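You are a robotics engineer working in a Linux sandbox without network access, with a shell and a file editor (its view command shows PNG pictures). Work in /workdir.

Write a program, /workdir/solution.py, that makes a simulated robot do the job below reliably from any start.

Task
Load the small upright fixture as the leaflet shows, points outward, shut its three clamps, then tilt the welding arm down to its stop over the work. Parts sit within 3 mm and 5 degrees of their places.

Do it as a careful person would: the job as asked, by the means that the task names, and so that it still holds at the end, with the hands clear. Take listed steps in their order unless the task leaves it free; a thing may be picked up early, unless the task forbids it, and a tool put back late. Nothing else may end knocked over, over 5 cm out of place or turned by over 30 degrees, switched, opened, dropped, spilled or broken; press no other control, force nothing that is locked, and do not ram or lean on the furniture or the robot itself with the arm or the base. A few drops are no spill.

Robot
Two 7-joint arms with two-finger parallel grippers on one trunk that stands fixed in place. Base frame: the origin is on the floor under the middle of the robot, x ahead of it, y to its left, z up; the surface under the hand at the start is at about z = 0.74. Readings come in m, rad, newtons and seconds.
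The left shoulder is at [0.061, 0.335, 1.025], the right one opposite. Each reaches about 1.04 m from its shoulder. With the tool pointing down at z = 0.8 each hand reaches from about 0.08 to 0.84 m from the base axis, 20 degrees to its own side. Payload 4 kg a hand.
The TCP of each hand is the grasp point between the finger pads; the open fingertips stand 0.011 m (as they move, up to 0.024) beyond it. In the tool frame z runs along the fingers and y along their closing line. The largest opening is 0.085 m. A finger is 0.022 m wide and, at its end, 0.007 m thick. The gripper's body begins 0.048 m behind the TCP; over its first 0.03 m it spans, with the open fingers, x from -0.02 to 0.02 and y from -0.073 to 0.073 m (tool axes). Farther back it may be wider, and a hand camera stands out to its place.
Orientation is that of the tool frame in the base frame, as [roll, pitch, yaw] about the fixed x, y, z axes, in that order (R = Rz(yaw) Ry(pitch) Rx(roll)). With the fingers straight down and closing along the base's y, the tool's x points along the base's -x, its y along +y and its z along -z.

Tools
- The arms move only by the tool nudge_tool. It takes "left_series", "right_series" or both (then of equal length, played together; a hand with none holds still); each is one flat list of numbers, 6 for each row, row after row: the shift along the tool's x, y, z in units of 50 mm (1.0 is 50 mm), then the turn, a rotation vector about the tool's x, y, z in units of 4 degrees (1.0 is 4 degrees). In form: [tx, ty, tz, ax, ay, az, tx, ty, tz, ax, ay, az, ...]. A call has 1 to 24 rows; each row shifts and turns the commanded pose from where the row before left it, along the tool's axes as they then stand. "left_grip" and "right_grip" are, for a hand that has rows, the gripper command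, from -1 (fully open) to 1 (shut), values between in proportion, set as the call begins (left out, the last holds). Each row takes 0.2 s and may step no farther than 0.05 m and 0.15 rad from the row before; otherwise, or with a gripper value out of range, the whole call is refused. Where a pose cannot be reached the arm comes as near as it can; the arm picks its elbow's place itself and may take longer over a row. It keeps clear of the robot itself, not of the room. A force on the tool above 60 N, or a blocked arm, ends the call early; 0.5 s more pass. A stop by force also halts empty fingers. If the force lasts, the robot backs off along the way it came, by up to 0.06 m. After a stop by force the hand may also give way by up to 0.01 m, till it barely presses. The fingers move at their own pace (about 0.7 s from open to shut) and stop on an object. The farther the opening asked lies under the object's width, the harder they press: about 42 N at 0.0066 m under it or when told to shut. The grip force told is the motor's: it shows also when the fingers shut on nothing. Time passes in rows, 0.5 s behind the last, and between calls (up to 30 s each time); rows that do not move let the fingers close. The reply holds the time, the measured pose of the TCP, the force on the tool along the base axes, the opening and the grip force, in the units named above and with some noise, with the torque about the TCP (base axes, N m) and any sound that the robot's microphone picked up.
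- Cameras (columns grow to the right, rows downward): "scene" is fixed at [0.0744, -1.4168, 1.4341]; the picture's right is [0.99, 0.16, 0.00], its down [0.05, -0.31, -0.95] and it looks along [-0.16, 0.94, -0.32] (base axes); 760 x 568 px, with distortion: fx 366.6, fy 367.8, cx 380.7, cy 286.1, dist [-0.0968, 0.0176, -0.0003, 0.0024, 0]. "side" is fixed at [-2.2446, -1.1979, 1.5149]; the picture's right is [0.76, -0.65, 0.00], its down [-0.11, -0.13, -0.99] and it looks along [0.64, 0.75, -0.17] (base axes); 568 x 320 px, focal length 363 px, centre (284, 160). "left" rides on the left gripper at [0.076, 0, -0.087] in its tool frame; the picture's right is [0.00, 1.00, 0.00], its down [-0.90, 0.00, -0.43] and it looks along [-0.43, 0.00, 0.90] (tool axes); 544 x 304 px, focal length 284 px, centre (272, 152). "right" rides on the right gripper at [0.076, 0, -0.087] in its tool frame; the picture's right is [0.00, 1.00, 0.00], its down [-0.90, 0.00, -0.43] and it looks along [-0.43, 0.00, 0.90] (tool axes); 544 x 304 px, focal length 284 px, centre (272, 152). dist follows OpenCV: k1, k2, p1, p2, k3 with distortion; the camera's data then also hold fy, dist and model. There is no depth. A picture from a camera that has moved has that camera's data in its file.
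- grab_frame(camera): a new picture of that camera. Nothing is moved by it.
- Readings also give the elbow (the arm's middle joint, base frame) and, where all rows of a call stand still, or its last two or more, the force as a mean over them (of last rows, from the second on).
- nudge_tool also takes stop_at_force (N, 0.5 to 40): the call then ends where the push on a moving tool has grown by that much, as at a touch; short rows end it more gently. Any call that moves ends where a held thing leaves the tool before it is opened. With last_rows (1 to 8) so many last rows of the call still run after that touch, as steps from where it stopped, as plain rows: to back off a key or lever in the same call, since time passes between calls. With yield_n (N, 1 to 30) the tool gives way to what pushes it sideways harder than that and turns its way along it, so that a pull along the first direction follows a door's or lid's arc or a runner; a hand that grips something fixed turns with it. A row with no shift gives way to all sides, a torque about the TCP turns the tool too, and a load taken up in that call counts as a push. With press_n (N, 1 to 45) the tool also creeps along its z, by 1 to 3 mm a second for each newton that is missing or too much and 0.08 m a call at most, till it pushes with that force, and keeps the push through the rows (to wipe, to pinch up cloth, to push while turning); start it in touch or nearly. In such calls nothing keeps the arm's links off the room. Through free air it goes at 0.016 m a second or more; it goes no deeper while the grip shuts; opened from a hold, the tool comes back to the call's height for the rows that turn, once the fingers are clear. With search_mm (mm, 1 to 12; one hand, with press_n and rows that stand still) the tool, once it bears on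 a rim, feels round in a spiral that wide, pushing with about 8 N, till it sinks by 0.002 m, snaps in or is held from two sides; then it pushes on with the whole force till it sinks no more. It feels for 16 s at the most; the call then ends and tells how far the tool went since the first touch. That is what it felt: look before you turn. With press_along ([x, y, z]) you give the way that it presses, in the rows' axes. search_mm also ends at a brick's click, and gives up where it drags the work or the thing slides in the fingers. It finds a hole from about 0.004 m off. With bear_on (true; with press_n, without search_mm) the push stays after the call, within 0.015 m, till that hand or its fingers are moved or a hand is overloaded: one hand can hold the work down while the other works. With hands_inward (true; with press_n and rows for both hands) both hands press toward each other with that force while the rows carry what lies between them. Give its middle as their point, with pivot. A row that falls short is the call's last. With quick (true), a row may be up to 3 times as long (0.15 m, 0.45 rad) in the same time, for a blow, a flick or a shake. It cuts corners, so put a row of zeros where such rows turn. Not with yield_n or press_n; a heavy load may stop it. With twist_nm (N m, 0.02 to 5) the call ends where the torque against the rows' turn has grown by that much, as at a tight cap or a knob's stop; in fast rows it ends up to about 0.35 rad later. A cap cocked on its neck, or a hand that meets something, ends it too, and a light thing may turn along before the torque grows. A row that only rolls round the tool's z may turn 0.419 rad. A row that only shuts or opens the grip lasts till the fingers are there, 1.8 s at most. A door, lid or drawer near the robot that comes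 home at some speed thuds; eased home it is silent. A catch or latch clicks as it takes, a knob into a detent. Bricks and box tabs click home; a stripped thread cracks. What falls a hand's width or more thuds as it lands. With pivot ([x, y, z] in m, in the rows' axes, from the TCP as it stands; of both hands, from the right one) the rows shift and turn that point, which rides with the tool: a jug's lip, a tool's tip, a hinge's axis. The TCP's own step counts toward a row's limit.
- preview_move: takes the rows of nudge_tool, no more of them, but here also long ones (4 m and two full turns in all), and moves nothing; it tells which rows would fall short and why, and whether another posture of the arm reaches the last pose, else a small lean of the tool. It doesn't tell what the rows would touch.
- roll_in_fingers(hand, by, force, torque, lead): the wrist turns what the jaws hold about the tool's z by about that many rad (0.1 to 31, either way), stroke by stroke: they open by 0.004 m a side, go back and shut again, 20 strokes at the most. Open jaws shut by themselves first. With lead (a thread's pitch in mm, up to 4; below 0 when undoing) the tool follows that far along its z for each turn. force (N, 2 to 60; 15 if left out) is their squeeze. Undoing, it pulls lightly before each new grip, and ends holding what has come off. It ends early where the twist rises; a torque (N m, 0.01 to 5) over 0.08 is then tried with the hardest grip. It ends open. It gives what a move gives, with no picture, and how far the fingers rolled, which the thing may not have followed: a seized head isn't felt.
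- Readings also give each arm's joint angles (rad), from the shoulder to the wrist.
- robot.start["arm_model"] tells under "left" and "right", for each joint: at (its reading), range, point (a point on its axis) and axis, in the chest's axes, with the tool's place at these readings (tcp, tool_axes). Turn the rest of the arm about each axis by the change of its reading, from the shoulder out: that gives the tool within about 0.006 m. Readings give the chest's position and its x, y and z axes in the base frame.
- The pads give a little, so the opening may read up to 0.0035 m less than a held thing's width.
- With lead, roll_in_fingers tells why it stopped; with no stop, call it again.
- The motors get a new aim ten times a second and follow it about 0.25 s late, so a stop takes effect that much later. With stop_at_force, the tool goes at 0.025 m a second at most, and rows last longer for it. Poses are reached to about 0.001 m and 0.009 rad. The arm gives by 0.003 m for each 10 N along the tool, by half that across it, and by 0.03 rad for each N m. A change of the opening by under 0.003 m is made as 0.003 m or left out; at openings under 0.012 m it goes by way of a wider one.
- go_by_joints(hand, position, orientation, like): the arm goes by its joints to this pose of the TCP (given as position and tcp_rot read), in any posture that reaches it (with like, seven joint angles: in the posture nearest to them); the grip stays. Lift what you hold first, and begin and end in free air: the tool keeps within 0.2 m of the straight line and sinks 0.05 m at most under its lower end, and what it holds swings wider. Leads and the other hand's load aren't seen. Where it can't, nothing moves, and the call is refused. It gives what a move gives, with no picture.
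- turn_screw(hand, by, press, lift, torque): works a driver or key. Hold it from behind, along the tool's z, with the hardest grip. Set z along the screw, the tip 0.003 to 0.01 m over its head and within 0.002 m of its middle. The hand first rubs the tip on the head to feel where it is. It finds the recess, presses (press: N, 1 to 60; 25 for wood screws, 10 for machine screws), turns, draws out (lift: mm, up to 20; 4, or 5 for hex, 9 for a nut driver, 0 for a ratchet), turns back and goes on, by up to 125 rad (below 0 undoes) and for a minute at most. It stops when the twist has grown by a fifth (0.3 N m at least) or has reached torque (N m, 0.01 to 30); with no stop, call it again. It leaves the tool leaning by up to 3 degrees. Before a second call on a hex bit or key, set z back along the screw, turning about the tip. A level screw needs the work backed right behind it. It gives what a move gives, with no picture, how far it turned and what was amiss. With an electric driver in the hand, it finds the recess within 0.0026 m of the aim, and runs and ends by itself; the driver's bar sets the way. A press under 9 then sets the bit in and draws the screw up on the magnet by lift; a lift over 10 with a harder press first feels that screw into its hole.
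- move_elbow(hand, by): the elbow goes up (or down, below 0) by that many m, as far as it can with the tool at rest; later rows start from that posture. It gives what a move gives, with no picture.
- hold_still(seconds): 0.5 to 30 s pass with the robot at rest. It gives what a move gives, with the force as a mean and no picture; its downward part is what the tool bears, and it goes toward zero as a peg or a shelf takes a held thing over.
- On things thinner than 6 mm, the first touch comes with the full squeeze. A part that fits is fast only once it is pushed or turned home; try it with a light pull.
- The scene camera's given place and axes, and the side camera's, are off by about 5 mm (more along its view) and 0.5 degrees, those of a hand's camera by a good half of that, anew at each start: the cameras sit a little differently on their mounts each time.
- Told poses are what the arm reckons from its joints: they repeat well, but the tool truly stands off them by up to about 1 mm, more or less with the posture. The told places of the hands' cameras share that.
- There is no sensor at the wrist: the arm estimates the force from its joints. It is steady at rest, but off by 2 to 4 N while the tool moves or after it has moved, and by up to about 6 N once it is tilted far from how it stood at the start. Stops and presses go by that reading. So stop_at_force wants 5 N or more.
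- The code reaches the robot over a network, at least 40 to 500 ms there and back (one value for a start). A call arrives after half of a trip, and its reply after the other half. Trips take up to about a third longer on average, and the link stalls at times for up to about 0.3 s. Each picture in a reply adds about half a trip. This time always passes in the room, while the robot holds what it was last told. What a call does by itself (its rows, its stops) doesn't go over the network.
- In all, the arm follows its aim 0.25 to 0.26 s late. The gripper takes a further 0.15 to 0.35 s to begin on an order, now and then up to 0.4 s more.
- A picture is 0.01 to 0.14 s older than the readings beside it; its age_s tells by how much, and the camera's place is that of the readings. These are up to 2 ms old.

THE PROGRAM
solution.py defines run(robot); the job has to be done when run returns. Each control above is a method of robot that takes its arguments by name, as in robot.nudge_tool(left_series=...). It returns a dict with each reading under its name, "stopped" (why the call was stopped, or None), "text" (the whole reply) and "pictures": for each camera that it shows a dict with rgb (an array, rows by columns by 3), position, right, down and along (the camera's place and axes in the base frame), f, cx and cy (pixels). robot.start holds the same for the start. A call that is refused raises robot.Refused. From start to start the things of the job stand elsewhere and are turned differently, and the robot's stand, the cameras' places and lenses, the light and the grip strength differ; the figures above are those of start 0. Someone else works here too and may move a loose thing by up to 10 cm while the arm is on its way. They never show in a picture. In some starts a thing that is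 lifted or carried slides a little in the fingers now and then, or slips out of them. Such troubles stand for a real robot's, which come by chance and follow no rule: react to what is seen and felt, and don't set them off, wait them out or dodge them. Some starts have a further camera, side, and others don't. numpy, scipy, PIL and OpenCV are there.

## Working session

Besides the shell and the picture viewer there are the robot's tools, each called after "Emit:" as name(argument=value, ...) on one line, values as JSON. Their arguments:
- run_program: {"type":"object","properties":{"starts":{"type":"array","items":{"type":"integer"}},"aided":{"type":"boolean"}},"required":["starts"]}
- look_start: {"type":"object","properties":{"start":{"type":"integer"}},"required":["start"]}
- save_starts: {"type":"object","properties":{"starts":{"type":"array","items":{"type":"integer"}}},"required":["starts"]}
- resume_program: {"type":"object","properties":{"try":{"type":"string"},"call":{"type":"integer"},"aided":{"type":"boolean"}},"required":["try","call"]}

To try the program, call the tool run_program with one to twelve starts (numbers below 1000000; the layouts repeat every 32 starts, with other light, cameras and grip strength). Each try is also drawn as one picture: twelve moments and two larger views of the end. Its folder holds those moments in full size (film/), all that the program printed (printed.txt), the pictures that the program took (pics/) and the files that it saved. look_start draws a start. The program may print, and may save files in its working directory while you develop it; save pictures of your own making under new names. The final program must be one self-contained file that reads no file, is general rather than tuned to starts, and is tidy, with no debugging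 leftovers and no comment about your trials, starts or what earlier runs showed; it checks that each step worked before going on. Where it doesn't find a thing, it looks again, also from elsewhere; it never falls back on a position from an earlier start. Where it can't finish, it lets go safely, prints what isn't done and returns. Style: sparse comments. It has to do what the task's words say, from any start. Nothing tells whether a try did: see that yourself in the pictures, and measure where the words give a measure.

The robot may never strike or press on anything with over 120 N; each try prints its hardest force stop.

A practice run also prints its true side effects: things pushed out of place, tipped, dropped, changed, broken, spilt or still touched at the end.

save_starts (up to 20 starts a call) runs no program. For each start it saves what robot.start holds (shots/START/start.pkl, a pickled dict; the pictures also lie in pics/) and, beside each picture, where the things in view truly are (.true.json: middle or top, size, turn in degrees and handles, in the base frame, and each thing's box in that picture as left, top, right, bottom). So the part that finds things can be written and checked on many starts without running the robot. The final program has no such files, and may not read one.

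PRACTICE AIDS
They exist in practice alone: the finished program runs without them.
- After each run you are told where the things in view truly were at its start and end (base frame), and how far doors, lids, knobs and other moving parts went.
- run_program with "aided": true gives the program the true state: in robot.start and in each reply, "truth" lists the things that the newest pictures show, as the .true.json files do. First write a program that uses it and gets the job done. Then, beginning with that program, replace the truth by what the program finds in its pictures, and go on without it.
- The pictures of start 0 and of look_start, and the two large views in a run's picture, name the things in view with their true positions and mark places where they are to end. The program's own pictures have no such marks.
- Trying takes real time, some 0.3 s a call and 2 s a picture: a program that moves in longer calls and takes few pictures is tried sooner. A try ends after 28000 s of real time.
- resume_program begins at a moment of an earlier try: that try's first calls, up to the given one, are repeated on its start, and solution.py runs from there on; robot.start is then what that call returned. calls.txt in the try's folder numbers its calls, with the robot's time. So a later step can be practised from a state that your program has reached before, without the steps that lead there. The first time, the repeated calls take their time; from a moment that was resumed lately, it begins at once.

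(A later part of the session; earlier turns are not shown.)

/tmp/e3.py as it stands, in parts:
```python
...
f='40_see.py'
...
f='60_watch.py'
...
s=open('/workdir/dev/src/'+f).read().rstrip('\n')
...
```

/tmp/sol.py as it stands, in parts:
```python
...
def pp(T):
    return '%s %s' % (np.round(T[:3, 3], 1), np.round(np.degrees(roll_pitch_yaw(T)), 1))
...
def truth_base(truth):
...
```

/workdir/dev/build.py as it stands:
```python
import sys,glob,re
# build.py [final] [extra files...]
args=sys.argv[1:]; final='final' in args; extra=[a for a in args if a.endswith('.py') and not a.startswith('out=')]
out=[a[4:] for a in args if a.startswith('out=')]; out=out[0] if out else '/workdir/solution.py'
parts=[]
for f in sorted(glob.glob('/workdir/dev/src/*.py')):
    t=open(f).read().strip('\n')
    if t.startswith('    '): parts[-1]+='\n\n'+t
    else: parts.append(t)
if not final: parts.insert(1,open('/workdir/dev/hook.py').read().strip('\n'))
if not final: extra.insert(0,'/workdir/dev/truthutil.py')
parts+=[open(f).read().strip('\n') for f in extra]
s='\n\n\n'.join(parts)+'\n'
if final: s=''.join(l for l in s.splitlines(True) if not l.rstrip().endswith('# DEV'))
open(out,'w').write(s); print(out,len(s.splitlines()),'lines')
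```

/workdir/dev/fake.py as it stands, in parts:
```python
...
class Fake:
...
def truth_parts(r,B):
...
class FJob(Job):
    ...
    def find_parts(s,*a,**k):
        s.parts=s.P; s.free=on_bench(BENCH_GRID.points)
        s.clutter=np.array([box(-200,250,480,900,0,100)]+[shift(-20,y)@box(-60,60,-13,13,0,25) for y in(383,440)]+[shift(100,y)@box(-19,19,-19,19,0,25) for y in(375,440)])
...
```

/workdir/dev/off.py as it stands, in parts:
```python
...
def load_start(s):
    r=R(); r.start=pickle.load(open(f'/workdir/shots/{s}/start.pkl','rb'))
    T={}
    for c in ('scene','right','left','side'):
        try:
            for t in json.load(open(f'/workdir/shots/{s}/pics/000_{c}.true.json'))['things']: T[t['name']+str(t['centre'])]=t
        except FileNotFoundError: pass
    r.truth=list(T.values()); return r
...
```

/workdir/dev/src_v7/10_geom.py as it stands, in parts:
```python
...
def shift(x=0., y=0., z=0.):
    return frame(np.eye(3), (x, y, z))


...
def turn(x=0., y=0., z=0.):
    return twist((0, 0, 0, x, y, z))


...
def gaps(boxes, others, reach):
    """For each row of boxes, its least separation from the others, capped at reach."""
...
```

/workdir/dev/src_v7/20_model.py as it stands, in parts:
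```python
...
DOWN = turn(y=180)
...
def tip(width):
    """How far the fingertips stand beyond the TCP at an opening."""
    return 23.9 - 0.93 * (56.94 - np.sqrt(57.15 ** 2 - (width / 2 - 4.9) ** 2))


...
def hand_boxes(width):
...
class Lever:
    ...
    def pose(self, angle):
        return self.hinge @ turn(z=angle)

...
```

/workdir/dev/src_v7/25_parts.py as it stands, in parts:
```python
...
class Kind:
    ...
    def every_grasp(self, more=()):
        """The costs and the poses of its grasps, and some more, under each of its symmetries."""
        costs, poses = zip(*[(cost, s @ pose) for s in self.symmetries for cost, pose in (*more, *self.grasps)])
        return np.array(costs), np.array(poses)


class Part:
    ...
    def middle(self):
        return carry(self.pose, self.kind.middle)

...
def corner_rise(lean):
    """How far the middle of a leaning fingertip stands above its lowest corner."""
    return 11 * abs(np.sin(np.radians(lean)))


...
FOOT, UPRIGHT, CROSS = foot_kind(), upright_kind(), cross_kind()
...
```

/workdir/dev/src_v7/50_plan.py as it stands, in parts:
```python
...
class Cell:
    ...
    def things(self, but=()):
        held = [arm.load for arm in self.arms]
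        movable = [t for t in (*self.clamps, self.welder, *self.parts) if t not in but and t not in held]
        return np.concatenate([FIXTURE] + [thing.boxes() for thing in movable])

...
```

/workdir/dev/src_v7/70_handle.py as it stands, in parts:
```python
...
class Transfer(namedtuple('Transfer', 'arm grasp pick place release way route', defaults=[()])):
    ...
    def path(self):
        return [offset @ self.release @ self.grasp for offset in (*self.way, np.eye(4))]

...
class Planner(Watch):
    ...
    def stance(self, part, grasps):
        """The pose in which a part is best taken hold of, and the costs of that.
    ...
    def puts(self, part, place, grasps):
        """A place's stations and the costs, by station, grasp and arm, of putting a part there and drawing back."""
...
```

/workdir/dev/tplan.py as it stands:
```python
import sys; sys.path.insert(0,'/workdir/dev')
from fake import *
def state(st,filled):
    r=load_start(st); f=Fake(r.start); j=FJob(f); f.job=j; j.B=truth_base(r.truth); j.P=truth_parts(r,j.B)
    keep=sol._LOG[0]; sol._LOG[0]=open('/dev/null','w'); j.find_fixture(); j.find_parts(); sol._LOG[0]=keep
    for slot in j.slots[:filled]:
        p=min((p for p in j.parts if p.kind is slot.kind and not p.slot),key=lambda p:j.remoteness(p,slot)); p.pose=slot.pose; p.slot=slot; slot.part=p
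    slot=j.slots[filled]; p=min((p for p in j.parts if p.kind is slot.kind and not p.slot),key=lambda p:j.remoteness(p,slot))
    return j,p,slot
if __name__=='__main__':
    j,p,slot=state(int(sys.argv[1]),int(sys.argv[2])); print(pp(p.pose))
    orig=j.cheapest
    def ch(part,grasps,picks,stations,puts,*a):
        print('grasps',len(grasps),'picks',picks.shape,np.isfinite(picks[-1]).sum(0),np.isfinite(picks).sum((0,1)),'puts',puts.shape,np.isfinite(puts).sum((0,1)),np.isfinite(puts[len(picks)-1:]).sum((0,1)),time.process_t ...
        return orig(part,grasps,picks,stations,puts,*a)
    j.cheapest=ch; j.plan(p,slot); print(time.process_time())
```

```bash
cd /workdir; export OMP_NUM_THREADS=1 OPENBLAS_NUM_THREADS=1; sed -n 80,200p dev/fake.py; cat dev/off.py | head -40; timeout 200 python dev/show.py runs/029_start23 2 1.3 2p 3p 6p 7p 9p 10p
```

```text
import io
class Tee(io.StringIO):
    def __init__(s,v): super().__init__(); s.v=v; s.line=''
    def write(s,t):
        s.line+=t
        if s.line.endswith('\n'):
            if s.v>1 or s.v and not s.line.startswith(('   #','   swung','lowered','   route ')): print('%5.1f'%time.process_time(),s.line[:-1][:180],flush=True)
            s.line=''
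        return super().write(t)
def trial(st,verbose=False,mod=None):
    r=load_start(st); f=Fake(r.start); j=FJob(f); f.job=j; j.B=truth_base(r.truth); j.P=truth_parts(r,j.B)
    if mod: mod(j)
    buf=Tee(verbose); sol._LOG[0]=buf; t=time.process_time(); err=''
    try: j.work(); j.leave(); err=str([n for n,_ in j.to_do()] or '')
    except Exception as e: trial.exc=e; err=traceback.format_exc(limit=-4) if not isinstance(e,Setback) else repr(e)+' '+' '.join(x.name for x in traceback.extract_tb(e.__traceback__))
    trial.job=j
    L=buf.getvalue().split('\n')
    print(st,'parts',len(j.P),'t=%d calls=%d swings=%d pics=%d cpu=%.0f'%(f.t,f.calls,f.swings,f.pics,time.process_time()-t),' '.join(l.split()[3][0]+('>' if 'None' not in l else '_') if l.startswith('PICK') else '!' for l in L if l.startswith(('PICK','SETBACK'))),err,flush=True)
if __name__=='__main__':
    v=sys.argv.count('-v')
    for st in [int(a) for a in sys.argv[1:] if a!='-v'] or range(22): trial(st,v)
import sys,subprocess,pickle,json,time,glob
import os
if not os.environ.get('NOBUILD'): subprocess.run([sys.executable,'/workdir/dev/build.py','out=/tmp/sol.py'],stdout=subprocess.DEVNULL)
sys.path.insert(0,'/tmp')
from sol import *
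import sol
sol._LOG[0]=sys.stdout
class R:
    class Refused(Exception): pass
def load_start(s):
    r=R(); r.start=pickle.load(open(f'/workdir/shots/{s}/start.pkl','rb'))
    T={}
    for c in ('scene','right','left','side'):
        try:
            for t in json.load(open(f'/workdir/shots/{s}/pics/000_{c}.true.json'))['things']: T[t['name']+str(t['centre'])]=t
        except FileNotFoundError: pass
    r.truth=list(T.values()); return r
def draw(view,items,sc=2,g=0.7,rgb=None):
    im=cv2.resize((255*(rgb[...,::-1]/255.)**g).astype(np.uint8),None,fx=sc,fy=sc,interpolation=cv2.INTER_CUBIC)
    for edges,pose,bl,col,*oh in items:
        P,_,_=view.edge_samples(edges,inv(view.pose)@pose,inv(pose)@bl)
        for u,v in (view.project(carry(inv(view.pose)@pose,P))+.5)*sc-.5: cv2.circle(im,(int(round(u)),int(round(v))),1,col,-1)
    return im[::-1,::-1].copy()
def mont(ims,cols,out='/tmp/a.png'):
    h=max(i.shape[0] for i in ims);w=max(i.shape[1] for i in ims); rows=(len(ims)+cols-1)//cols
    M=np.zeros((rows*h,cols*w,3),np.uint8)
    for k,i in enumerate(ims): M[k//cols*h:k//cols*h+i.shape[0],k%cols*w:k%cols*w+i.shape[1]]=i
    cv2.imwrite(out,M)
```

View /tmp/a.png

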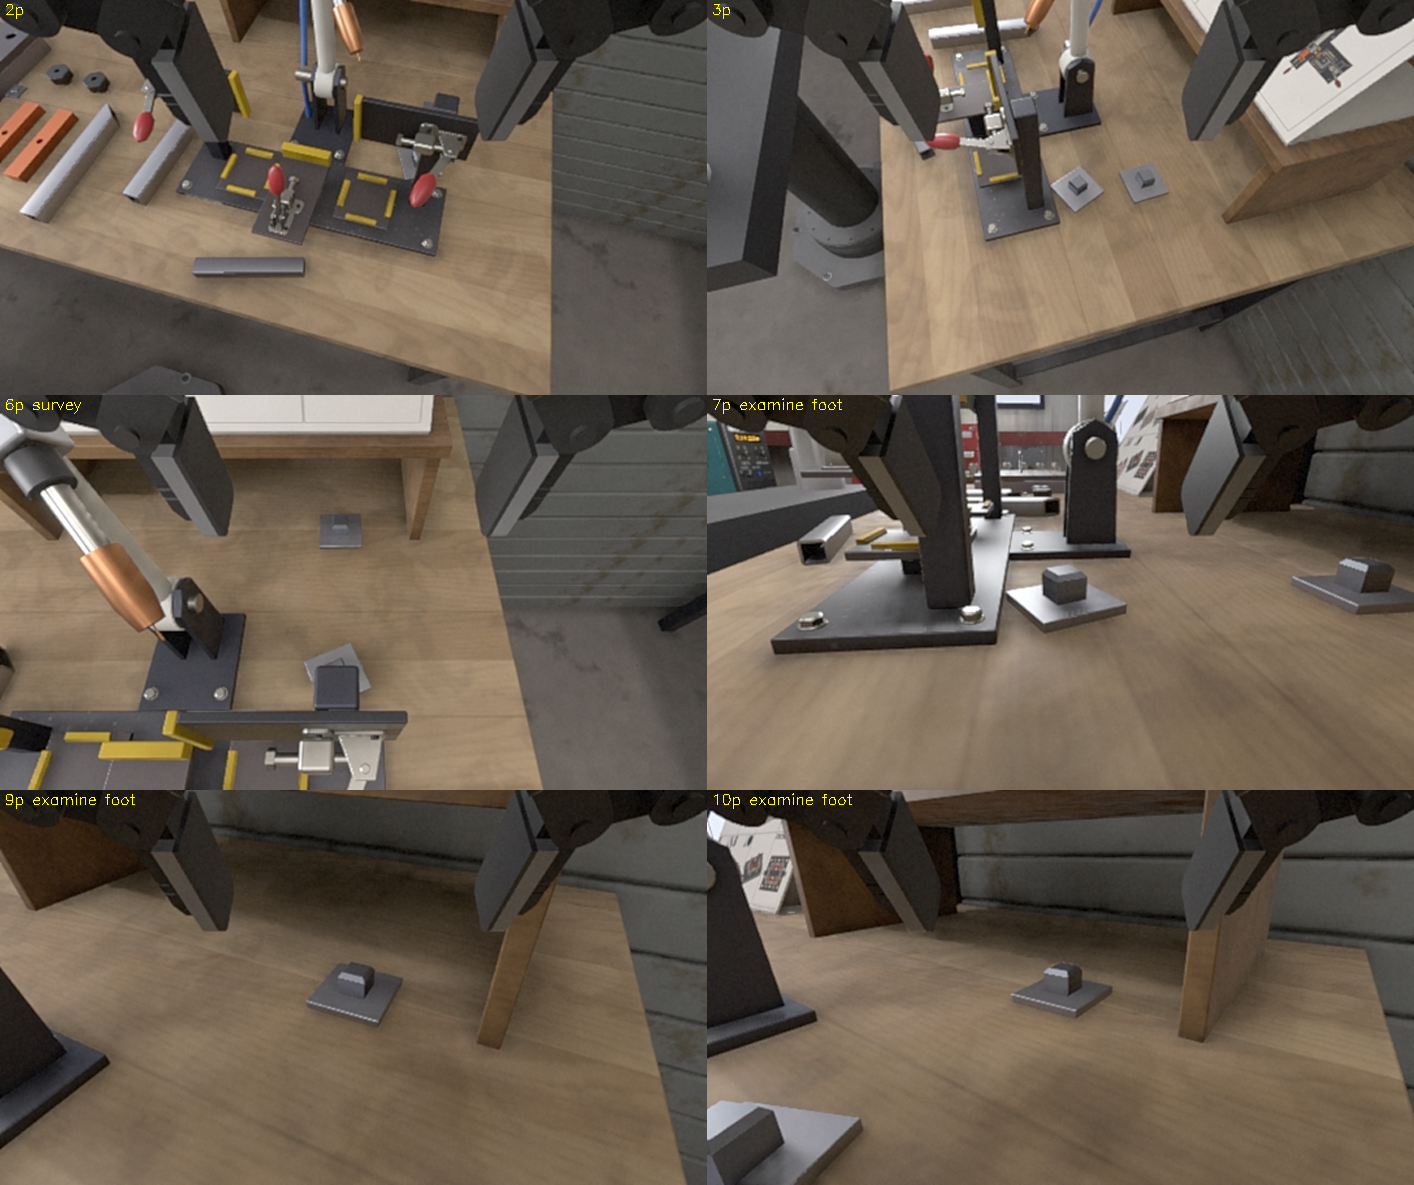

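```bash
cd /workdir; sed -n 1,207p dev/src/50_plan.py; sed -n 283,341p dev/src/50_plan.py
```

```text
# ---------------------------------------------------------------- getting about

RING = [(150, -240), (-10, -240), (-130, -210), (-130, -90), (-130, 90), (-130, 210), (-10, 240), (150, 240)]
FLOOR = 34
Route = namedtuple('Route', 'cost strain poses')


def polar(points):
    """Points on the bench as complex numbers round the fixture, with angle 0 in front of it."""
    return 40 - points[..., 0] + 1j * points[..., 1]


def roundabout(a, b):
    """About how far it is between points on the bench, going round the front of the fixture."""
    a, b = polar(a), polar(b)
    return np.hypot(abs(a) - abs(b), (abs(a) + abs(b)) / 2 * (np.angle(a) - np.angle(b)))


class Lattice:
    """Stations between two tool poses: where a point of the tool is, its spin about an axis, its share of the tilt."""

    def __init__(self, start, goal, point, axis):
        self.point, self.axis, self.axes = point, np.array(axis, float), Rotation.from_matrix(start[:3, :3])
        whole = Rotation.from_matrix(goal[:3, :3]) * self.axes.inv()
        *vector, scalar = whole.as_quat(canonical=True)
        spin = 2 * np.degrees(np.arctan2(self.axis @ vector, scalar))
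        self.tilt = (whole * Rotation.from_rotvec(-spin * self.axis, degrees=True)).as_rotvec(degrees=True)
        self.turns = [(spin, 1)] + [(spin - 360 * np.sign(spin), 1)] * bool(abs(spin) > 40)
        a, self.goal = tuple(carry(start, point)), tuple(carry(goal, point))
        self.start, self.lean = (*a, 0, 0), norm(self.tilt)
        self.places = {a[:2], self.goal[:2], *RING, (-90, 190), (-90, -190)}
        self.places |= {(min(x, p[0]), p[1]) for p in (a, self.goal) for x in (-85, -105, -130, -170)}
        low, high = sorted((a[2], self.goal[2]))
        steps = low + np.array((20, 60, 115, 190, 280, 390))
        self.levels = {low, high, *(z for z in steps if abs(z - high) > 12 and z < 520)}

    def next_to(self, here):
        points = [(*p, here[2]) for p in self.places] + [(*here[:2], z) for z in self.levels] + [self.goal]
        return {point + turned for point in points for turned in [here[3:]] + self.turns * (not here[4])} - {here}

    def length(self, a, b):
        return math.hypot(math.dist(a[:3], b[:3]), 2 * (b[3] - a[3]), 2 * self.lean * (b[4] - a[4]))

    def left(self, here):
        return self.length(here, self.goal + (here[3:] if here[4] else self.turns[0]))

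    def sketch(self, turned):
        """A rough route round the front of the fixture."""
        a, b = (np.angle(polar(np.array(p))) for p in (self.start, self.goal))
        ring = [p for p in RING if min(a, b) + 0.2 < np.angle(polar(np.array(p))) < max(a, b) - 0.2]
        height = max(self.start[2], self.goal[2])
        points = [self.start[:3], *((*p, height) for p in ring[::1 if a < b else -1]), self.goal]
        stations = np.c_[points, np.linspace((0, 0), turned, len(points))]
        return [pose for a, b in zip(stations, stations[1:]) for pose in self.poses(a, b, 999, 45)[1:]]

    def poses(self, a, b, step, angle):
        count = max(math.dist(a[:3], b[:3]) / step, math.hypot(b[3] - a[3], self.lean * (b[4] - a[4])) / angle)
        x = np.linspace(a, b, 2 + int(count))
        axes = (Rotation.from_rotvec(x[:, 4:] * self.tilt, degrees=True)
                * Rotation.from_rotvec(x[:, 3:4] * self.axis, degrees=True) * self.axes).as_matrix()
        poses = np.tile(np.eye(4), (len(x), 1, 1))
        poses[:, :3, :3], poses[:, :3, 3] = axes, x[:, :3] - axes @ self.point
        return poses


class Cell:
    """The two arms and what is in their way. One arm works at a time, the other waits at its side."""

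    def __init__(self, robot):
        readings = dict(robot.start)
        self.robot = robot
        self.arms = [Arm(robot, name, readings) for name in ('right', 'left')]
        self.clamps, self.welder = clamp_levers(), welding_arm()
        self.parts, self.clutter, self.floor = [], np.array([BEYOND]), FLOOR
        self.random = np.random.default_rng(0)

    def other(self, arm):
        return self.arms[arm is self.arms[0]]

    def things(self, but=()):
        held = [arm.load for arm in self.arms]
        movable = [t for t in (*self.clamps, self.welder, *self.parts) if t not in but and t not in held]
        return np.concatenate([FIXTURE] + [thing.boxes() for thing in movable])

    def obstacles(self, but=()):
        return np.concatenate([self.things(but), LEAFLETS, self.clutter, [BENCH]])

    def surroundings(self, arm, planning=False, but=()):
        """The obstacles, the stand and, unless it is yet to make way, the other arm."""
        boxes, other = [self.obstacles(but), arm.base @ STAND], self.other(arm)
        if other.parked or not planning:
            tools, links = other.links(other.joints[None])
            boxes += [links[0], tools[0] @ other.boxes()]
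        return np.concatenate(boxes)

    @staticmethod
    def strain(arm, q, poses, obstacles):
        """How awkward dense poses are to follow from each posture in q (infinite if impossible), and the last ones."""
        paths, miss = arm.chain.follow(q, inv(arm.base) @ poses)
        margin = arm.chain.margin(paths).min(1)
        bend, flex = paths[..., 3].min(1), np.abs(paths[..., 5]).min(1)
        jerk = np.abs(np.diff(paths, axis=1, prepend=q[:, None])).max((1, 2))
        cost = 6 * np.maximum(0, 0.35 - margin) + 4 * np.maximum(0, 0.6 - bend) + 2 * np.maximum(0, 0.3 - flex)
        cost[(miss > 0.004) | (margin < 0.05) | (bend < 0.3) | (jerk > 0.6)] = np.inf
        able = np.flatnonzero(np.isfinite(cost))
        if len(able):
            links = arm.links(paths[able, ::-2].reshape(-1, 7))[1].reshape(len(able), -1, 2, 4, 4)
            gap, droop = gaps(links, obstacles, 50), unit(links[:, :, 1, :3, 2])[..., 2].max(1)
            cost[able] += np.where(gap < 10, np.inf, (50 - gap) / 40 + np.maximum(0, droop - 0.3))
        return cost, paths[:, -1]

    @staticmethod
    def in_reach(arm, poses, spare=0):
        span = arm.chain.span(inv(arm.base) @ poses)
        return (254 + spare / 3 < span.min() and span.max() < 728 - spare / 3
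                and gaps(poses[:, None] @ hand_boxes(40), arm.base @ TRUNK, 20).min() >= 11 + spare)

    def postures(self, arm, path, planning=False):
        """Postures from which the arm can follow a path, the best first, with their costs."""
        poses = dense(path, 45, 10)
        q = arm.chain.postures(inv(arm.base) @ poses[0]) if self.in_reach(arm, poses) else ()
        if not len(q):
            return []
        cost = self.strain(arm, q, poses, self.surroundings(arm, planning))[0] + 0.08 * np.abs(q - arm.joints).sum(1)
        cost += 0.6 * (np.abs(q[:, [0, 2]]) > 1.8).any(1) + 0.2 * np.abs(q[:, 2])
        return [(cost[k], q[k]) for k in np.argsort(cost) if np.isfinite(cost[k])]

    def route(self, arm, q, start, path, part=None, hold=None, planning=False):
        """The best way from a pose, held in one of the postures q, to a path that the arm can then follow.
        A part is carried low, over the bare bench and away from its brink, in case it should fall."""
        obstacles, things = self.surroundings(arm, planning, [part]), self.obstacles([part])[:-1]
        loaded = part is not None
        if loaded:
            boxes = np.concatenate([hand_boxes(round(part.kind.width)), hold @ part.kind.boxes])
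            lattice = Lattice(start, path[0], carry(hold, part.kind.middle), (0, 0, 1))
        else:
            boxes, lattice = arm.boxes(), Lattice(start, path[0], np.zeros(3), start[:3, 2])
        ends = np.array([start, path[0]])
        least, spare = min(4, gaps(ends[:, None] @ boxes, obstacles, 9).min() - 1), 5 * self.in_reach(arm, ends, 5)

        def blocked(poses):
            return (not self.in_reach(arm, poses, spare)
                    or gaps(poses[:, None] @ boxes, obstacles, least + 1).min() < least)

        @lru_cache(None)
        def barred(station):
            return blocked(lattice.poses(station, station, 1, 1)[1:])

        def hazard(a, b):
            if blocked(lattice.poses(a, b, 45, 10)[1:]):
                return np.inf
            poses = lattice.poses(a, b, 10, 3)
            swept = poses[:, None] @ boxes
            gap, low = gaps(swept, obstacles, 22), lowest(swept)
            rate = 10 * (1 - gap / 22) ** 2 + np.maximum(0, self.floor - low) / 3 * (a[:2] != b[:2])
            if loaded:
                middles = poses @ (*lattice.point, 1)
                under = gaps(rod(middles[:, :3], middles[:, :3] * (1, 1, 0), 25), things, 20)
                rate += low / 60 + (20 - under.clip(0)) / 10 + (60 - brink(middles)).clip(0, 100) / 15
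                if dangles(part.kind, hold):
                    rate += 6 * (low > 41) + 2 * (under < 8) + (100 - brink(middles)).clip(0, 100) / 40
            return np.inf if gap.min() < least else rate.mean()

        @lru_cache(None)
        def outlook(station):
            return lattice.left(station) * (2 + loaded * (0.6 + (station[2] + lattice.goal[2]) / 120)) / 400

        def entry(guess, cost, way, q, strain, stage):
            total = cost + guess + strain.min() + greed * outlook(way[-1])
            return total, next(order), guess, cost, way, q, strain, stage

        order, reached, checks, greed = itertools.count(), set(), 0, 1
        heap = [entry(0, 0, [lattice.start], q, np.zeros(len(q)), 'reached')]
        while heap:
            if checks > 450 * greed:
                greed += 1
                heap = sorted(entry(*item[2:]) for item in heap if item[4][-1] not in reached or item[-1] == 'done')
                continue
            total, _, _, cost, way, q, strain, stage = heapq.heappop(heap)
            here, steps = way[-1], []
            if stage == 'done':
                legs = [lattice.poses(a, b, 9999, 20)[1:] for a, b in zip(way, way[1:])]
                log('   searched', checks)  # DEV
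                return Route(total, strain.min(), [start, *np.concatenate(legs)])
            if here in reached or greed > 5 and here[:3] != lattice.goal or stage == 'guessed' and barred(here):
                continue
            if stage == 'guessed':
                checks += 1
                cost += lattice.length(*way[-2:]) * (1 + hazard(*way[-2:])) / 400 + 0.05
                if np.isfinite(cost):
                    more, q = self.strain(arm, q, lattice.poses(*way[-2:], 45, 10)[1:], obstacles)
                    steps, checks = [(q, np.maximum(strain, more), 'reached')], checks + 8
            elif here[:3] == lattice.goal and here[4]:
                reached.add(here)
                ahead, q = self.strain(arm, q, dense(path, 45, 10), obstacles)
                cost, steps = cost + strain.min() / 2, [(q, ahead, 'done')]
            else:
                reached.add(here)
                for there in lattice.next_to(here) - reached:
                    guess = lattice.length(here, there) * (1 + loaded * (here[2] + there[2]) / 150) / 400
                    heapq.heappush(heap, entry(guess, cost, way + [there], q, strain, 'guessed'))
            for q, strain, stage in steps:
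                able = np.isfinite(strain)
                if able.any():
                    heapq.heappush(heap, entry(0, cost, way, q[able], strain[able], stage))
        return None


    def joint_path(self, arm, start, goal, obstacles):
        """Stops along a free way in joint space: two random trees grow toward each other, then corners are cut."""
        def line(a, b, step):
            return np.linspace(a, b, 2 + int((np.abs(b - a) * (1, 1, 1, 1, 1, 1, 0.4)).max() / step))

        def clearance(q):
            tools, links = arm.links(q)
            ahead = 100 + (inv(arm.base) @ tools)[:, 0, 3]
            refused = np.min([np.full(len(q), 45.), *(60 * norm(q - bad, axis=1) for bad in arm.refused)], 0)
            hand = gaps(tools[:, None] @ arm.boxes(), obstacles, 45)
            return np.min([hand, gaps(links, obstacles, 20) + 20, ahead, refused], 0)

        ends = np.array([start, goal])
        at_ends = np.maximum(clearance(ends) - 6, (-99, 10))

        def free(a, b):
            for q in (line(a, b, 0.3), line(a, b, 0.04)):
                needed = (at_ends + 30 * norm(q[:, None] - ends, axis=2)).min(1).clip(None, 35)
                if (clearance(q) < needed).any():
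                    return False
            return True

        def split(a, b):
            points = arm.links(np.linspace(a, b, 7))[0][:, :3, 3]
            bow = norm(points - np.linspace(points[0], points[-1], 7), axis=1).max()
            return [b] if bow < 35 and len(line(a, b, 0.9)) < 3 else split(a, (a + b) / 2) + split((a + b) / 2, b)

        trees, stops = [[[start]], [[goal]]], [start, goal] if free(start, goal) else None
        for attempt in range(160 if stops is None and free(goal, goal) else 0):
            grown, other = trees[attempt % 2], trees[1 - attempt % 2]
            aim = start + self.random.random() * (goal - start) + self.random.normal(0, 0.25 + attempt / 200, 7)
            aim = np.clip(aim, arm.chain.range[:, 0] + 0.15, arm.chain.range[:, 1] - 0.15)
            branch = min(grown, key=lambda b: norm(b[-1] - aim))
            q = branch[-1] + (aim - branch[-1]) * min(1, 1.2 / norm(aim - branch[-1]))
            if free(branch[-1], q):
                grown.append(branch + [q])
                facing = min(other, key=lambda b: norm(b[-1] - q))
                if free(q, facing[-1]):
                    stops = (grown[-1] + facing[::-1])[::1 - 2 * (attempt % 2)]
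                    break
        if stops is None:
            return None
        path = [start]
        while len(stops) > 1:
            stops = stops[next(k for k in range(len(stops) - 1, 0, -1) if k == 1 or free(stops[0], stops[k])):]
            path += split(path[-1], stops[0])
        return path[1:]

    def draw_back(self):
        """Takes an empty hand away from whatever it may be touching."""
        for arm in self.arms:
            if not arm.parked and not arm.load and gaps((arm.tool @ arm.boxes())[None], self.obstacles(), 20)[0] < 19:
                arm.move([backed(arm.tool, CLEAR)], step=4, touch=10)

    def park(self, arm):
        if not arm.parked:
            self.arrive(arm, [arm.base @ shift(230, arm.side * 680, 1200) @ turn(z=arm.side * 35) @ DOWN])
            arm.parked = True
```

Emit:
save_starts(starts=[22,23,24,25,26,27,28,29,30,31])

```text
shots/22: start.pkl, pics/000_scene.true.json, pics/000_right.true.json, pics/000_left.true.json, pics/000_side.true.json
shots/23: start.pkl, pics/000_scene.true.json, pics/000_right.true.json, pics/000_left.true.json, pics/000_side.true.json
shots/24: start.pkl, pics/000_scene.true.json, pics/000_right.true.json, pics/000_left.true.json, pics/000_side.true.json
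shots/25: start.pkl, pics/000_scene.true.json, pics/000_right.true.json, pics/000_left.true.json, pics/000_side.true.json
shots/26: start.pkl, pics/000_scene.true.json, pics/000_right.true.json, pics/000_left.true.json, pics/000_side.true.json
shots/27: start.pkl, pics/000_scene.true.json, pics/000_right.true.json, pics/000_left.true.json, pics/000_side.true.json
shots/28: start.pkl, pics/000_scene.true.json, pics/000_right.true.json, pics/000_left.true.json, pics/000_side.true.json
shots/29: start.pkl, pics/000_scene.true.json, pics/000_right.true.json, pics/000_left.true.json, pics/000_side.true.json
shots/30: start.pkl, pics/000_scene.true.json, pics/000_right.true.json, pics/000_left.true.json, pics/000_side.true.json
shots/31: start.pkl, pics/000_scene.true.json, pics/000_right.true.json, pics/000_left.true.json, pics/000_side.true.json
```

```bash
cd /workdir; export OMP_NUM_THREADS=1 OPENBLAS_NUM_THREADS=1; ls dev/*.py | xargs -n1 basename | tr '\n' ' '; echo; sed -n '/hemmed/,/PICK/p' runs/029_start23/log.txt | head -30 | cut -c1-200
```

```text
base0.py base1.py bases.py build.py carve.py fake.py final_v7.py fingfit.py fit0.py fixfit.py heights.py hook.py kin0.py lay.py lint.py loads.py mont.py off.py partfit.py puts.py shots.py show.py slips.py sub.py t1.py t2.py t3.py t4.py t5.py t6.py t7.py t8.py tastray.py tcal.py tconfirm.py tdrop.py tend.py tfilter.py tgraze.py thold.py thold2.py tinsp.py tjoint.py tloc.py tmitre.py tpad.py tpad2.py tplan.py tpush.py treg.py treloc.py tri.py troute.py truthutil.py tslip.py tsurvey.py ttube.py ttube2.py ttube3.py tways.py zoom.py 
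   hemmed [0.25 0.25 0.25]
   trial 0 right [ 176.9 -140.2   30.7] [-0.  -0.   3.3] [ 172.  -204.    30.7] [-0. -0.  0.] 4.1 -0.4 (0, 1)
   searched 90
   trial 1 right [ 176.9 -140.2   30.7] [-0.  -0.   3.3] [ 172.  -204.    30.7] [-0. -0.  0.] 3.7 -0.5 (0, 1)
   chain 10 [('right', array([ 172., -204.,    0.]), 3.3)]
PICK right foot right None 0 [ 176.9 -140.2   30.7] [-0.  -0.   3.3] [ 172. -204.    0.] [-0. -0.  0.]
   hemmed [0.25 0.25 0.25]
   searched 152
   route (1.6, 0.0, 8) 0.37
   #31 t=81 cpu=17 nudge {'right_series': 20} -> [  81.7 -197.8   68. ] [ -0.  -44.2  85. ] w=85.1 F=[-0.4 -0.6 -2.1]   
   #32 t=82 cpu=17 hold_ {'seconds': 0.5} -> [  81.8 -197.7   68.4] [ -0.  -44.2  85. ] w=85.1 F=[-0.4 -0.5 -2.1]   
   #33 grab right
   shot 7 examine foot
register [ 0.32  0.59  0.26  0.03 -0.07 -0.06] 313 0.84 [(0.84, 1.2), (0.84, 1.2)]
   searched 513
   route (0.99, 0.59, 2) 0.22
   #34 t=84 cpu=17 nudge {'right_series': 3} -> [  93.5 -196.9   67.3] [  0.4 -44.   94.8] w=85.1 F=[-0.6 -1.5 -2.4]   
   #35 t=85 cpu=17 hold_ {'seconds': 0.5} -> [  93.6 -197.1   67.7] [  0.4 -44.   94.8] w=85.1 F=[-0.6 -1.5 -2.4]   
   #36 grab right
   shot 8 examine foot
register [ 0.23  0.64  0.35  0.03 -0.07 -0.03] 348 0.8 [(0.8, 0.7), (0.8, 0.7)]
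locate foot [-0.1  -0.86  0.06  0.13 -0.04 -0.05] 0.92 128 [53, 53, 54, 50, 53, 51, 53, 48, 37, 53, 40] 0 [  89.2 -128.1    0.1] [ 0.1 -0.  22.9] ERR [ 0.2 -1.1  0.1 -1.1  0. ]
   searched 9
   route (0.51, 0.0, 5) 0.33
   #37 t=89 cpu=18 nudge {'right_series': 13} -> [ 190.4 -162.8  111. ] [  0.2 -27.2  25. ] w=85.1 F=[-2.3 -0.6 -1. ]   
   #38 t=90 cpu=18 hold_ {'seconds': 0.5} -> [ 190.4 -162.8  110.9] [  0.2 -27.2  25.1] w=85.1 F=[-2.3 -0.5 -1. ]   
   #39 grab right
   shot 9 examine foot
register [-0.31  0.24  0.11 -0.02 -0.07  0.01] 52 0.98 [(0.98, 0.2), (0.98, 0.2)]
   searched 9
```

```bash
cd /workdir; export OMP_NUM_THREADS=1 OPENBLAS_NUM_THREADS=1; cat dev/tpush.py; cat > dev/tspan.py <<'EOF'
import sys; sys.path.insert(0,'/workdir/dev')
from fake import *
def setup(st):
    r=load_start(st); f=Fake(r.start); j=FJob(f); f.job=j; j.B=truth_base(r.truth); j.P=truth_parts(r,j.B)
    for a in j.arms: a.base=a.mean_base=j.B; a.calibrated=True
    j.arms_in_use=list(j.arms); j.find_parts(); return j
if __name__=='__main__':
    j=setup(int(sys.argv[1])); print(inv(j.B)[:3,3])
    part=[p for p in j.parts if p.kind is FOOT][0]
    costs,grasps=FOOT.every_grasp()
    for slot in j.slots[:2]:
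        tools=slot.pose@grasps
        span=np.stack([a.chain.span(inv(a.base)@tools) for a in j.arms],-1)
        keep=j.stretch; j.stretch=lambda t,l: np.zeros(t.shape[:-2]+(2,))
        st,c=j.puts(part,slot,grasps); j.stretch=keep
        for g in range(len(grasps)):
            if np.isfinite(c[:,g,0]).any(): print(slot.name,g,pp(tools[g]@inv(DOWN)),span[g].round(),c[:,g,0].round(1))
EOF
timeout 300 python dev/tspan.py 23
```

```text
# can a pushed part be taken hold of?  tpush.py n layouts...
import sys; sys.path.insert(0,'/workdir/dev')
from tplan import *
sol._LOG[0]=open('/dev/null','w')
def pushed(j,p,rng):
    for _ in range(200):
        d,a=rng.uniform(40,100),rng.uniform(0,2*np.pi); q=Part(p.kind,shift(d*np.cos(a),d*np.sin(a))@p.pose)
        if brink(q.middle)>25 and gaps(q.boxes()[None],j.obstacles([p])[:-1],9)[0]>3: return q.pose
def able(j,p):
    costs,grasps=p.kind.every_grasp(); pose,first=j.stance(p,grasps); first=first+costs[:,None]
    for n in np.argsort(first.ravel())[:25]:
        g,a=divmod(n,2)
        if not np.isfinite(first[g,a]): break
        t=Transfer(j.arms_in_use[a],grasps[g],pose@grasps[g],None,None,None)
        if j.accessible(p,t): return first[g,a]
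    return np.inf
if __name__=='__main__':
  N={}
  for st in map(int,sys.argv[2:]):
    rng=np.random.default_rng(st)
    j,_,_=state(st,0)
    for a in j.arms: j.park(a)
    for kind,filled in ((FOOT,0),(UPRIGHT,2),(CROSS,4))[:int(os.environ.get("KINDS",3))]:
        for slot in j.slots[:filled]:
            if not slot.part:
                p=min((p for p in j.parts if p.kind is slot.kind and not p.slot),key=lambda p:j.remoteness(p,slot)); p.pose=slot.pose; slot.take(p)
        for p in [p for p in j.parts if p.kind is kind]:
            home=p.pose
            for _ in range(int(sys.argv[1])):
                p.pose=home; pose=pushed(j,p,rng)
                if pose is None: continue
                p.pose=pose; c=able(j,p); N.setdefault(kind.name,[]).append(c)
                if not np.isfinite(c): print(st,kind.name,p.middle[:2].round(),round(math.degrees(math.atan2(*(p.pose[1::-1,0 if kind is FOOT else 2 if kind is UPRIGHT else 1]))))%180,'gap',gaps(p.boxes()[None],j.obstacles([p])[:-1],50).round(),flush=True)
            p.pose=home
  print({k:(len(v),int(np.isinf(v).sum())) for k,v in N.items()})
[ 485. -345.  740.]
right foot 24 [-12.1 -75.2  60.4] [ -0.  50. 180.] [197. 776.] [1.8 2.6 2.4 3.2]
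right foot 25 [-11.3 -75.2  61.3] [ -0.  45. 180.] [213. 780.] [1.1 3.2 1.7 2.5]
right foot 26 [-10.4 -75.2  62. ] [ -0.  40. 180.] [232. 786.] [inf 5.1 inf 4.1]
left foot 24 [-12.1  75.2  60.4] [ -0.  50. 180.] [189. 631.] [1.8 2.6 2.4 3.2]
left foot 25 [-11.3  75.2  61.3] [ -0.  45. 180.] [206. 636.] [1.1 3.2 1.7 2.5]
left foot 26 [-10.4  75.2  62. ] [ -0.  40. 180.] [226. 643.] [inf 5.1 inf 4.1]
```

```bash
cd /workdir; export OMP_NUM_THREADS=1 OPENBLAS_NUM_THREADS=1; cat > /tmp/t.py <<'EOF'
import sys; sys.path.insert(0,'/workdir/dev')
from tspan import *
j=setup(23); a=j.arms[0]; print(a.chain.range, a.chain.lengths)
obs=j.things(j.parts)
slot=j.slots[0]
for flip in (180,0):
  for lean in (0,6,12,18,22,27,32,36,40,45,50):
    row=[]
    for dx in (0,-5,-10,-20,-30):
        g=turn(z=180*(flip==180))@shift((1 if flip==180 else -1)*(lean/8-dx),0,6.8+corner_rise(lean))@turn(y=lean if flip==180 else -lean)@DOWN@shift(z=-tip(18.4))
        T=slot.pose@g; H=T@hand_boxes(26)
        G=np.array([[gaps(h[None,None],o[None],20)[0] for o in obs] for h in H]); G[:,:8]=20; G[:,11]=20; G[:,14]=20
        h,o=np.unravel_index(G.argmin(),G.shape)
        row.append('%5.1f h%d o%d %s sp%d'%(G.min(),h,o,obs[o][:3,3].round().astype(int),a.chain.span(inv(a.base)@T)))
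    print(flip,lean,' | '.join(row))
EOF
timeout 300 python /tmp/t.py
```

```text
[[-3.05  3.05]
 [-2.2   2.2 ]
 [-3.05  3.05]
 [ 0.03  2.53]
 [-3.05  3.05]
 [-2.04  2.04]
 [-3.05  3.05]] [420.72 314.34 309.5 ]
180 0 -25.9 h16 o15 [  16 -113  151] sp441 | -22.4 h17 o15 [  16 -113  151] sp436 | -17.5 h14 o45 [ 82 -26 215] sp432 |  -9.5 h14 o45 [ 82 -26 215] sp422 | -14.0 h12 o15 [  16 -113  151] sp413
180 6 -14.3 h17 o15 [  16 -113  151] sp407 | -10.5 h19 o9 [ 14 -60 152] sp402 |  -9.3 h12 o15 [  16 -113  151] sp397 | -14.3 h12 o15 [  16 -113  151] sp388 |  -8.5 h12 o15 [  16 -113  151] sp378
180 12 -11.4 h12 o15 [  16 -113  151] sp373 | -10.3 h12 o15 [  16 -113  151] sp368 |  -9.3 h12 o15 [  16 -113  151] sp363 |  -4.7 h13 o15 [  16 -113  151] sp354 | -14.7 h13 o15 [  16 -113  151] sp344
180 18  -4.8 h12 o15 [  16 -113  151] sp338 |  -3.9 h13 o15 [  16 -113  151] sp333 |  -8.9 h13 o15 [  16 -113  151] sp329 | -12.2 h13 o15 [  16 -113  151] sp319 |  -5.6 h13 o15 [  16 -113  151] sp310
180 22  -7.7 h13 o15 [  16 -113  151] sp316 |  -8.3 h13 o15 [  16 -113  151] sp311 |  -8.9 h13 o15 [  16 -113  151] sp306 |  -4.9 h13 o15 [  16 -113  151] sp297 |   0.4 h13 o9 [ 14 -60 152] sp288
180 27  -5.9 h13 o15 [  16 -113  151] sp288 |  -6.2 h13 o15 [  16 -113  151] sp283 |  -2.1 h13 o9 [ 14 -60 152] sp279 |   2.1 h10 o37 [ -45 -132  152] sp269 |   2.9 h9 o41 [-56   0 129] sp260
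180 32  -2.1 h13 o9 [ 14 -60 152] sp261 |   0.8 h13 o9 [ 14 -60 152] sp257 |   2.1 h10 o37 [ -45 -132  152] sp252 |   2.8 h9 o41 [-56   0 129] sp243 |   5.9 h9 o41 [-56   0 129] sp234
180 36   2.1 h10 o37 [ -45 -132  152] sp241 |   2.2 h10 o37 [ -45 -132  152] sp237 |   2.8 h9 o41 [-56   0 129] sp232 |   3.6 h9 o41 [-56   0 129] sp223 |   8.3 h9 o18 [-35   0  66] sp214
180 40   2.8 h9 o41 [-56   0 129] sp223 |   2.8 h9 o41 [-56   0 129] sp218 |   2.9 h9 o41 [-56   0 129] sp213 |   6.1 h9 o41 [-56   0 129] sp204 |   7.0 h9 o18 [-35   0  66] sp195
180 45   2.9 h9 o41 [-56   0 129] sp202 |   2.9 h9 o41 [-56   0 129] sp197 |   4.8 h9 o41 [-56   0 129] sp193 |   5.1 h9 o18 [-35   0  66] sp184 |   5.1 h9 o18 [-35   0  66] sp175
180 50   1.9 h9 o28 [-62   0  80] sp185 |   2.7 h9 o18 [-35   0  66] sp181 |   2.7 h9 o18 [-35   0  66] sp177 |   2.7 h9 o18 [-35   0  66] sp168 |   2.7 h9 o18 [-35   0  66] sp160
0 0 -25.9 h16 o15 [  16 -113  151] sp441 | -22.4 h17 o15 [  16 -113  151] sp436 | -17.4 h17 o15 [  16 -113  151] sp432 |  -9.2 h19 o9 [ 14 -60 152] sp422 |  -8.4 h11 o15 [  16 -113  151] sp413
0 6 -14.3 h17 o15 [  16 -113  151] sp407 | -10.5 h19 o9 [ 14 -60 152] sp402 | -14.3 h11 o15 [  16 -113  151] sp397 |  -6.5 h11 o15 [  16 -113  151] sp388 |  -1.1 h11 o9 [ 14 -60 152] sp378
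0 12 -14.2 h11 o15 [  16 -113  151] sp373 |  -9.2 h11 o15 [  16 -113  151] sp368 |  -6.2 h11 o9 [ 14 -60 152] sp363 |   1.2 h11 o9 [ 14 -60 152] sp354 |   2.1 h10 o37 [ -45 -132  152] sp344
0 18  -6.1 h11 o9 [ 14 -60 152] sp338 |  -1.1 h11 o9 [ 14 -60 152] sp333 |   2.1 h10 o37 [ -45 -132  152] sp329 |   2.1 h10 o37 [ -45 -132  152] sp319 |   2.1 h10 o37 [ -45 -132  152] sp310
0 22   2.1 h10 o37 [ -45 -132  152] sp316 |   2.1 h10 o37 [ -45 -132  152] sp311 |   2.1 h10 o37 [ -45 -132  152] sp306 |   2.1 h10 o37 [ -45 -132  152] sp297 |   2.1 h10 o37 [ -45 -132  152] sp288
0 27   2.1 h10 o37 [ -45 -132  152] sp288 |   2.1 h10 o37 [ -45 -132  152] sp283 |   2.1 h10 o37 [ -45 -132  152] sp279 |   2.1 h10 o37 [ -45 -132  152] sp269 |   2.9 h4 o41 [-56   0 129] sp260
0 32   2.1 h10 o37 [ -45 -132  152] sp261 |   2.1 h10 o37 [ -45 -132  152] sp257 |   2.1 h10 o37 [ -45 -132  152] sp252 |   2.8 h4 o41 [-56   0 129] sp243 |   5.9 h4 o41 [-56   0 129] sp234
0 36   2.1 h10 o37 [ -45 -132  152] sp241 |   2.2 h10 o37 [ -45 -132  152] sp237 |   2.8 h4 o41 [-56   0 129] sp232 |   3.6 h4 o41 [-56   0 129] sp223 |   8.3 h4 o18 [-35   0  66] sp214
0 40   2.8 h4 o41 [-56   0 129] sp223 |   2.8 h4 o41 [-56   0 129] sp218 |   2.9 h4 o41 [-56   0 129] sp213 |   6.1 h4 o41 [-56   0 129] sp204 |   7.0 h4 o18 [-35   0  66] sp195
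0 45   2.9 h4 o41 [-56   0 129] sp202 |   2.9 h4 o41 [-56   0 129] sp197 |   4.8 h4 o41 [-56   0 129] sp193 |   5.1 h4 o18 [-35   0  66] sp184 |   5.1 h4 o18 [-35   0  66] sp175
0 50   1.9 h4 o28 [-62   0  80] sp185 |   2.7 h4 o18 [-35   0  66] sp181 |   2.7 h4 o18 [-35   0  66] sp177 |   2.7 h4 o18 [-35   0  66] sp168 |   2.7 h4 o18 [-35   0  66] sp160
```

```bash
cd /workdir; export OMP_NUM_THREADS=1 OPENBLAS_NUM_THREADS=1; cat dev/tplan.py; cat > /tmp/t.py <<'EOF'
import sys; sys.path.insert(0,'/workdir/dev')
from tspan import *
for st in range(32):
    r=load_start(st); B=truth_base(r.truth); P=truth_parts(r,B); I=inv(B)
    print(st,I[:2,3].round(),round(math.degrees(math.atan2(I[1,0],I[0,0]))),' '.join('%s(%d,%d)'%(p.kind.name[0],*p.middle[:2]) for p in sorted(P,key=lambda p:p.kind.name)))
j=setup(23)
costs,grasps=FOOT.every_grasp()
feet=sorted([p for p in j.parts if p.kind is FOOT],key=lambda p:p.middle[0])
feet[1].pose=shift(267,-128)@turn(z=1.4)
for p in feet:
    pose,first=j.stance(p,grasps); print(pp(p.pose),pp(pose))
    for g in range(len(grasps)):
        if np.isfinite(first[g]).any(): print('  ',g,pp(pose@grasps[g]@inv(DOWN)),first[g].round(1))
EOF
timeout 300 python /tmp/t.py
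```

```text
import sys; sys.path.insert(0,'/workdir/dev')
from fake import *
def state(st,filled):
    r=load_start(st); f=Fake(r.start); j=FJob(f); f.job=j; j.B=truth_base(r.truth); j.P=truth_parts(r,j.B)
    keep=sol._LOG[0]; sol._LOG[0]=open('/dev/null','w'); j.find_fixture(); j.find_parts(); sol._LOG[0]=keep
    for slot in j.slots[:filled]:
        p=min((p for p in j.parts if p.kind is slot.kind and not p.slot),key=lambda p:j.remoteness(p,slot)); p.pose=slot.pose; p.slot=slot; slot.part=p
    slot=j.slots[filled]; p=min((p for p in j.parts if p.kind is slot.kind and not p.slot),key=lambda p:j.remoteness(p,slot))
    return j,p,slot
if __name__=='__main__':
    j,p,slot=state(int(sys.argv[1]),int(sys.argv[2])); print(pp(p.pose))
    orig=j.cheapest
    def ch(part,grasps,picks,stations,puts,*a):
        print('grasps',len(grasps),'picks',picks.shape,np.isfinite(picks[-1]).sum(0),np.isfinite(picks).sum((0,1)),'puts',puts.shape,np.isfinite(puts).sum((0,1)),np.isfinite(puts[len(picks)-1:]).sum((0,1)),time.process_time())
        return orig(part,grasps,picks,stations,puts,*a)
    j.cheapest=ch; j.plan(p,slot); print(time.process_time())
0 [385. -95.] 0 c(-75,-84) f(-97,-224) f(151,-229) u(-11,228) u(-4,285)
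1 [385. -95.] 0 c(-102,107) f(-34,-251) f(171,-126) u(-27,209) u(-19,286)
2 [385. -95.] 0 c(45,-297) f(273,-377) f(108,-523) u(239,-92) u(165,-19)
3 [385. -95.] 0 c(-61,91) f(-31,-157) f(193,-120) u(13,257) u(59,336)
4 [385. -95.] 0 c(115,228) f(221,-59) f(-84,-168) u(-23,274) u(-13,340)
5 [385. -95.] 0 c(-4,84) f(-8,-155) f(290,-225) u(112,223) u(54,310)
6 [385. -95.] 0 c(2,192) f(237,-63) f(0,-5) u(95,310) u(68,414)
7 [385. -95.] 0 c(-103,184) f(-121,74) f(-85,-31) u(-36,290) u(10,355)
8 [385. -95.] 0 c(56,84) f(-101,-93) f(31,-189) u(273,181) u(429,143)
9 [385. -95.] 0 c(130,130) f(201,-192) f(86,6) u(309,226) u(215,337)
10 [385. -95.] 0 c(60,-19) f(334,-74) f(128,-183) u(167,284) u(105,362)
11 [385. -95.] 0 c(-102,126) f(106,-44) f(114,-177) u(5,274) u(81,364)
12 [385. -95.] 0 c(-43,224) f(-49,-37) f(88,-144) u(126,317) u(37,415)
13 [385. -95.] 0 c(-44,178) f(-60,-29) f(-11,-165) u(119,274) u(81,329)
14 [385. -95.] 0 c(9,-156) f(125,-181) f(280,-13) u(158,272) u(179,351)
15 [385. -95.] 0 c(-59,2) f(-55,-157) f(-39,-268) u(37,166) u(114,263)
16 [385. -95.] 0 c(-11,128) f(56,-167) f(231,-142) u(184,248) u(131,339)
17 [385. -95.] 0 c(25,145) f(44,-142) f(301,-191) u(158,255) u(244,340)
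18 [385. -95.] 0 c(98,-245) f(310,-449) f(92,-438) u(220,-39) u(217,58)
19 [385. -95.] 0 c(37,-26) f(46,-153) f(261,-218) u(119,215) u(180,301)
20 [385. -95.] 0 c(113,134) f(364,-150) f(100,-192) u(170,287) u(182,345)
21 [385. -95.] 0 c(-11,55) f(41,-232) f(198,-215) u(80,221) u(55,285)
22 [385. -95.] 0 c(94,135) f(99,-143) f(264,-172) u(230,267) u(220,342)
23 [385. -95.] 0 c(-11,-216) f(189,-377) f(277,-390) u(125,-46) u(71,65)
24 [385. -95.] 0 c(-52,206) f(-4,-141) f(223,-79) u(39,330) u(41,394)
25 [385. -95.] 0 c(51,270) f(283,-60) f(51,99) u(234,372) u(157,442)
26 [385. -95.] 0 c(-136,95) f(-95,-27) f(111,-48) u(60,247) u(69,373)
27 [385. -95.] 0 c(138,46) f(165,-232) f(293,-241) u(287,202) u(249,318)
28 [385. -95.] 0 c(-47,131) f(205,-122) f(3,-163) u(70,273) u(7,374)
29 [385. -95.] 0 c(51,93) f(274,-104) f(63,-221) u(123,219) u(141,312)
30 [385. -95.] 0 c(-43,164) f(22,-175) f(-46,-34) u(2,278) u(26,355)
31 [385. -95.] 0 c(-132,252) f(-96,60) f(-32,-84) u(5,385) u(-30,458)
[ 189. -377.    0.] [-0. -0. 24.] [ 189. -377.    0.] [-0. -0. 24.]
   4 [ 198.5 -372.8   32.2] [ 0. 40. 24.] [0.8 inf]
   5 [ 196.9 -373.5   32.9] [ 0. 32. 24.] [0.4 inf]
   6 [ 194.7 -374.5   33.1] [ 0. 22. 24.] [0.2 inf]
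   7 [ 191.9 -375.7   32.4] [ 0. 11. 24.] [0.2 inf]
   8 [ 189.  -377.    30.7] [-0. -0. 24.] [0.2 inf]
   9 [ 186.1 -378.3   32.4] [ -0. -11.  24.] [0.2 inf]
   10 [ 183.3 -379.5   33.1] [ -0. -22.  24.] [0.2 inf]
   12 [ 183.8 -365.3   29.3] [  0.  56. 114.] [0.9 1.4]
   13 [ 184.1 -366.    30.6] [  0.  50. 114.] [0.2 0.9]
   14 [ 184.4 -366.7   31.5] [  0.  45. 114.] [0.2 inf]
   15 [ 184.8 -367.5   32.2] [  0.  40. 114.] [0.2 inf]
   16 [ 185.5 -369.1   32.9] [  0.  32. 114.] [0.2 inf]
   17 [ 186.5 -371.3   33.1] [  0.  22. 114.] [0.2 inf]
   18 [ 187.7 -374.1   32.4] [  0.  11. 114.] [0.2 inf]
   19 [ 189.  -377.    30.7] [ -0.  -0. 114.] [0.2 inf]
   20 [ 190.3 -379.9   32.4] [ -0. -11. 114.] [0.2 inf]
   21 [ 191.5 -382.7   33.1] [ -0. -22. 114.] [0.2 inf]
   22 [ 176.6 -382.5   27.2] [  -0.   64. -156.] [0.4 inf]
   23 [ 177.3 -382.2   29.3] [  -0.   56. -156.] [0.2 inf]
   24 [ 178.  -381.9   30.6] [  -0.   50. -156.] [0.2 inf]
   25 [ 178.7 -381.6   31.5] [  -0.   45. -156.] [0.2 inf]
   26 [ 179.5 -381.2   32.2] [  -0.   40. -156.] [0.2 inf]
   27 [ 181.1 -380.5   32.9] [  -0.   32. -156.] [0.2 inf]
   28 [ 183.3 -379.5   33.1] [  -0.   22. -156.] [0.2 inf]
   29 [ 186.1 -378.3   32.4] [  -0.   11. -156.] [0.2 inf]
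   30 [ 189.  -377.    30.7] [   0.   -0. -156.] [0.2 inf]
   31 [ 191.9 -375.7   32.4] [   0.  -11. -156.] [0.2 inf]
   32 [ 194.7 -374.5   33.1] [   0.  -22. -156.] [0.2 inf]
   35 [ 193.9 -388.    30.6] [ -0.  50. -66.] [ 1. inf]
   36 [ 193.6 -387.3   31.5] [ -0.  45. -66.] [0.8 inf]
   37 [ 193.2 -386.5   32.2] [ -0.  40. -66.] [0.5 inf]
   38 [ 192.5 -384.9   32.9] [ -0.  32. -66.] [0.2 inf]
   39 [ 191.5 -382.7   33.1] [ -0.  22. -66.] [0.2 inf]
   40 [ 190.3 -379.9   32.4] [ -0.  11. -66.] [0.2 inf]
   41 [ 189.  -377.    30.7] [ -0.  -0. -66.] [0.2 inf]
   42 [ 187.7 -374.1   32.4] [ -0. -11. -66.] [0.2 inf]
   43 [ 186.5 -371.3   33.1] [  0. -22. -66.] [0.2 inf]
[ 267. -128.    0.] [-0.  -0.   1.4] [ 267. -128.    0.] [-0.  -0.   1.4]
   25 [ 255.7 -128.3   31.5] [  -0.    45.  -178.6] [0.4 0.6]
   26 [ 256.6 -128.3   32.2] [  -0.    40.  -178.6] [2.3 2.6]
```

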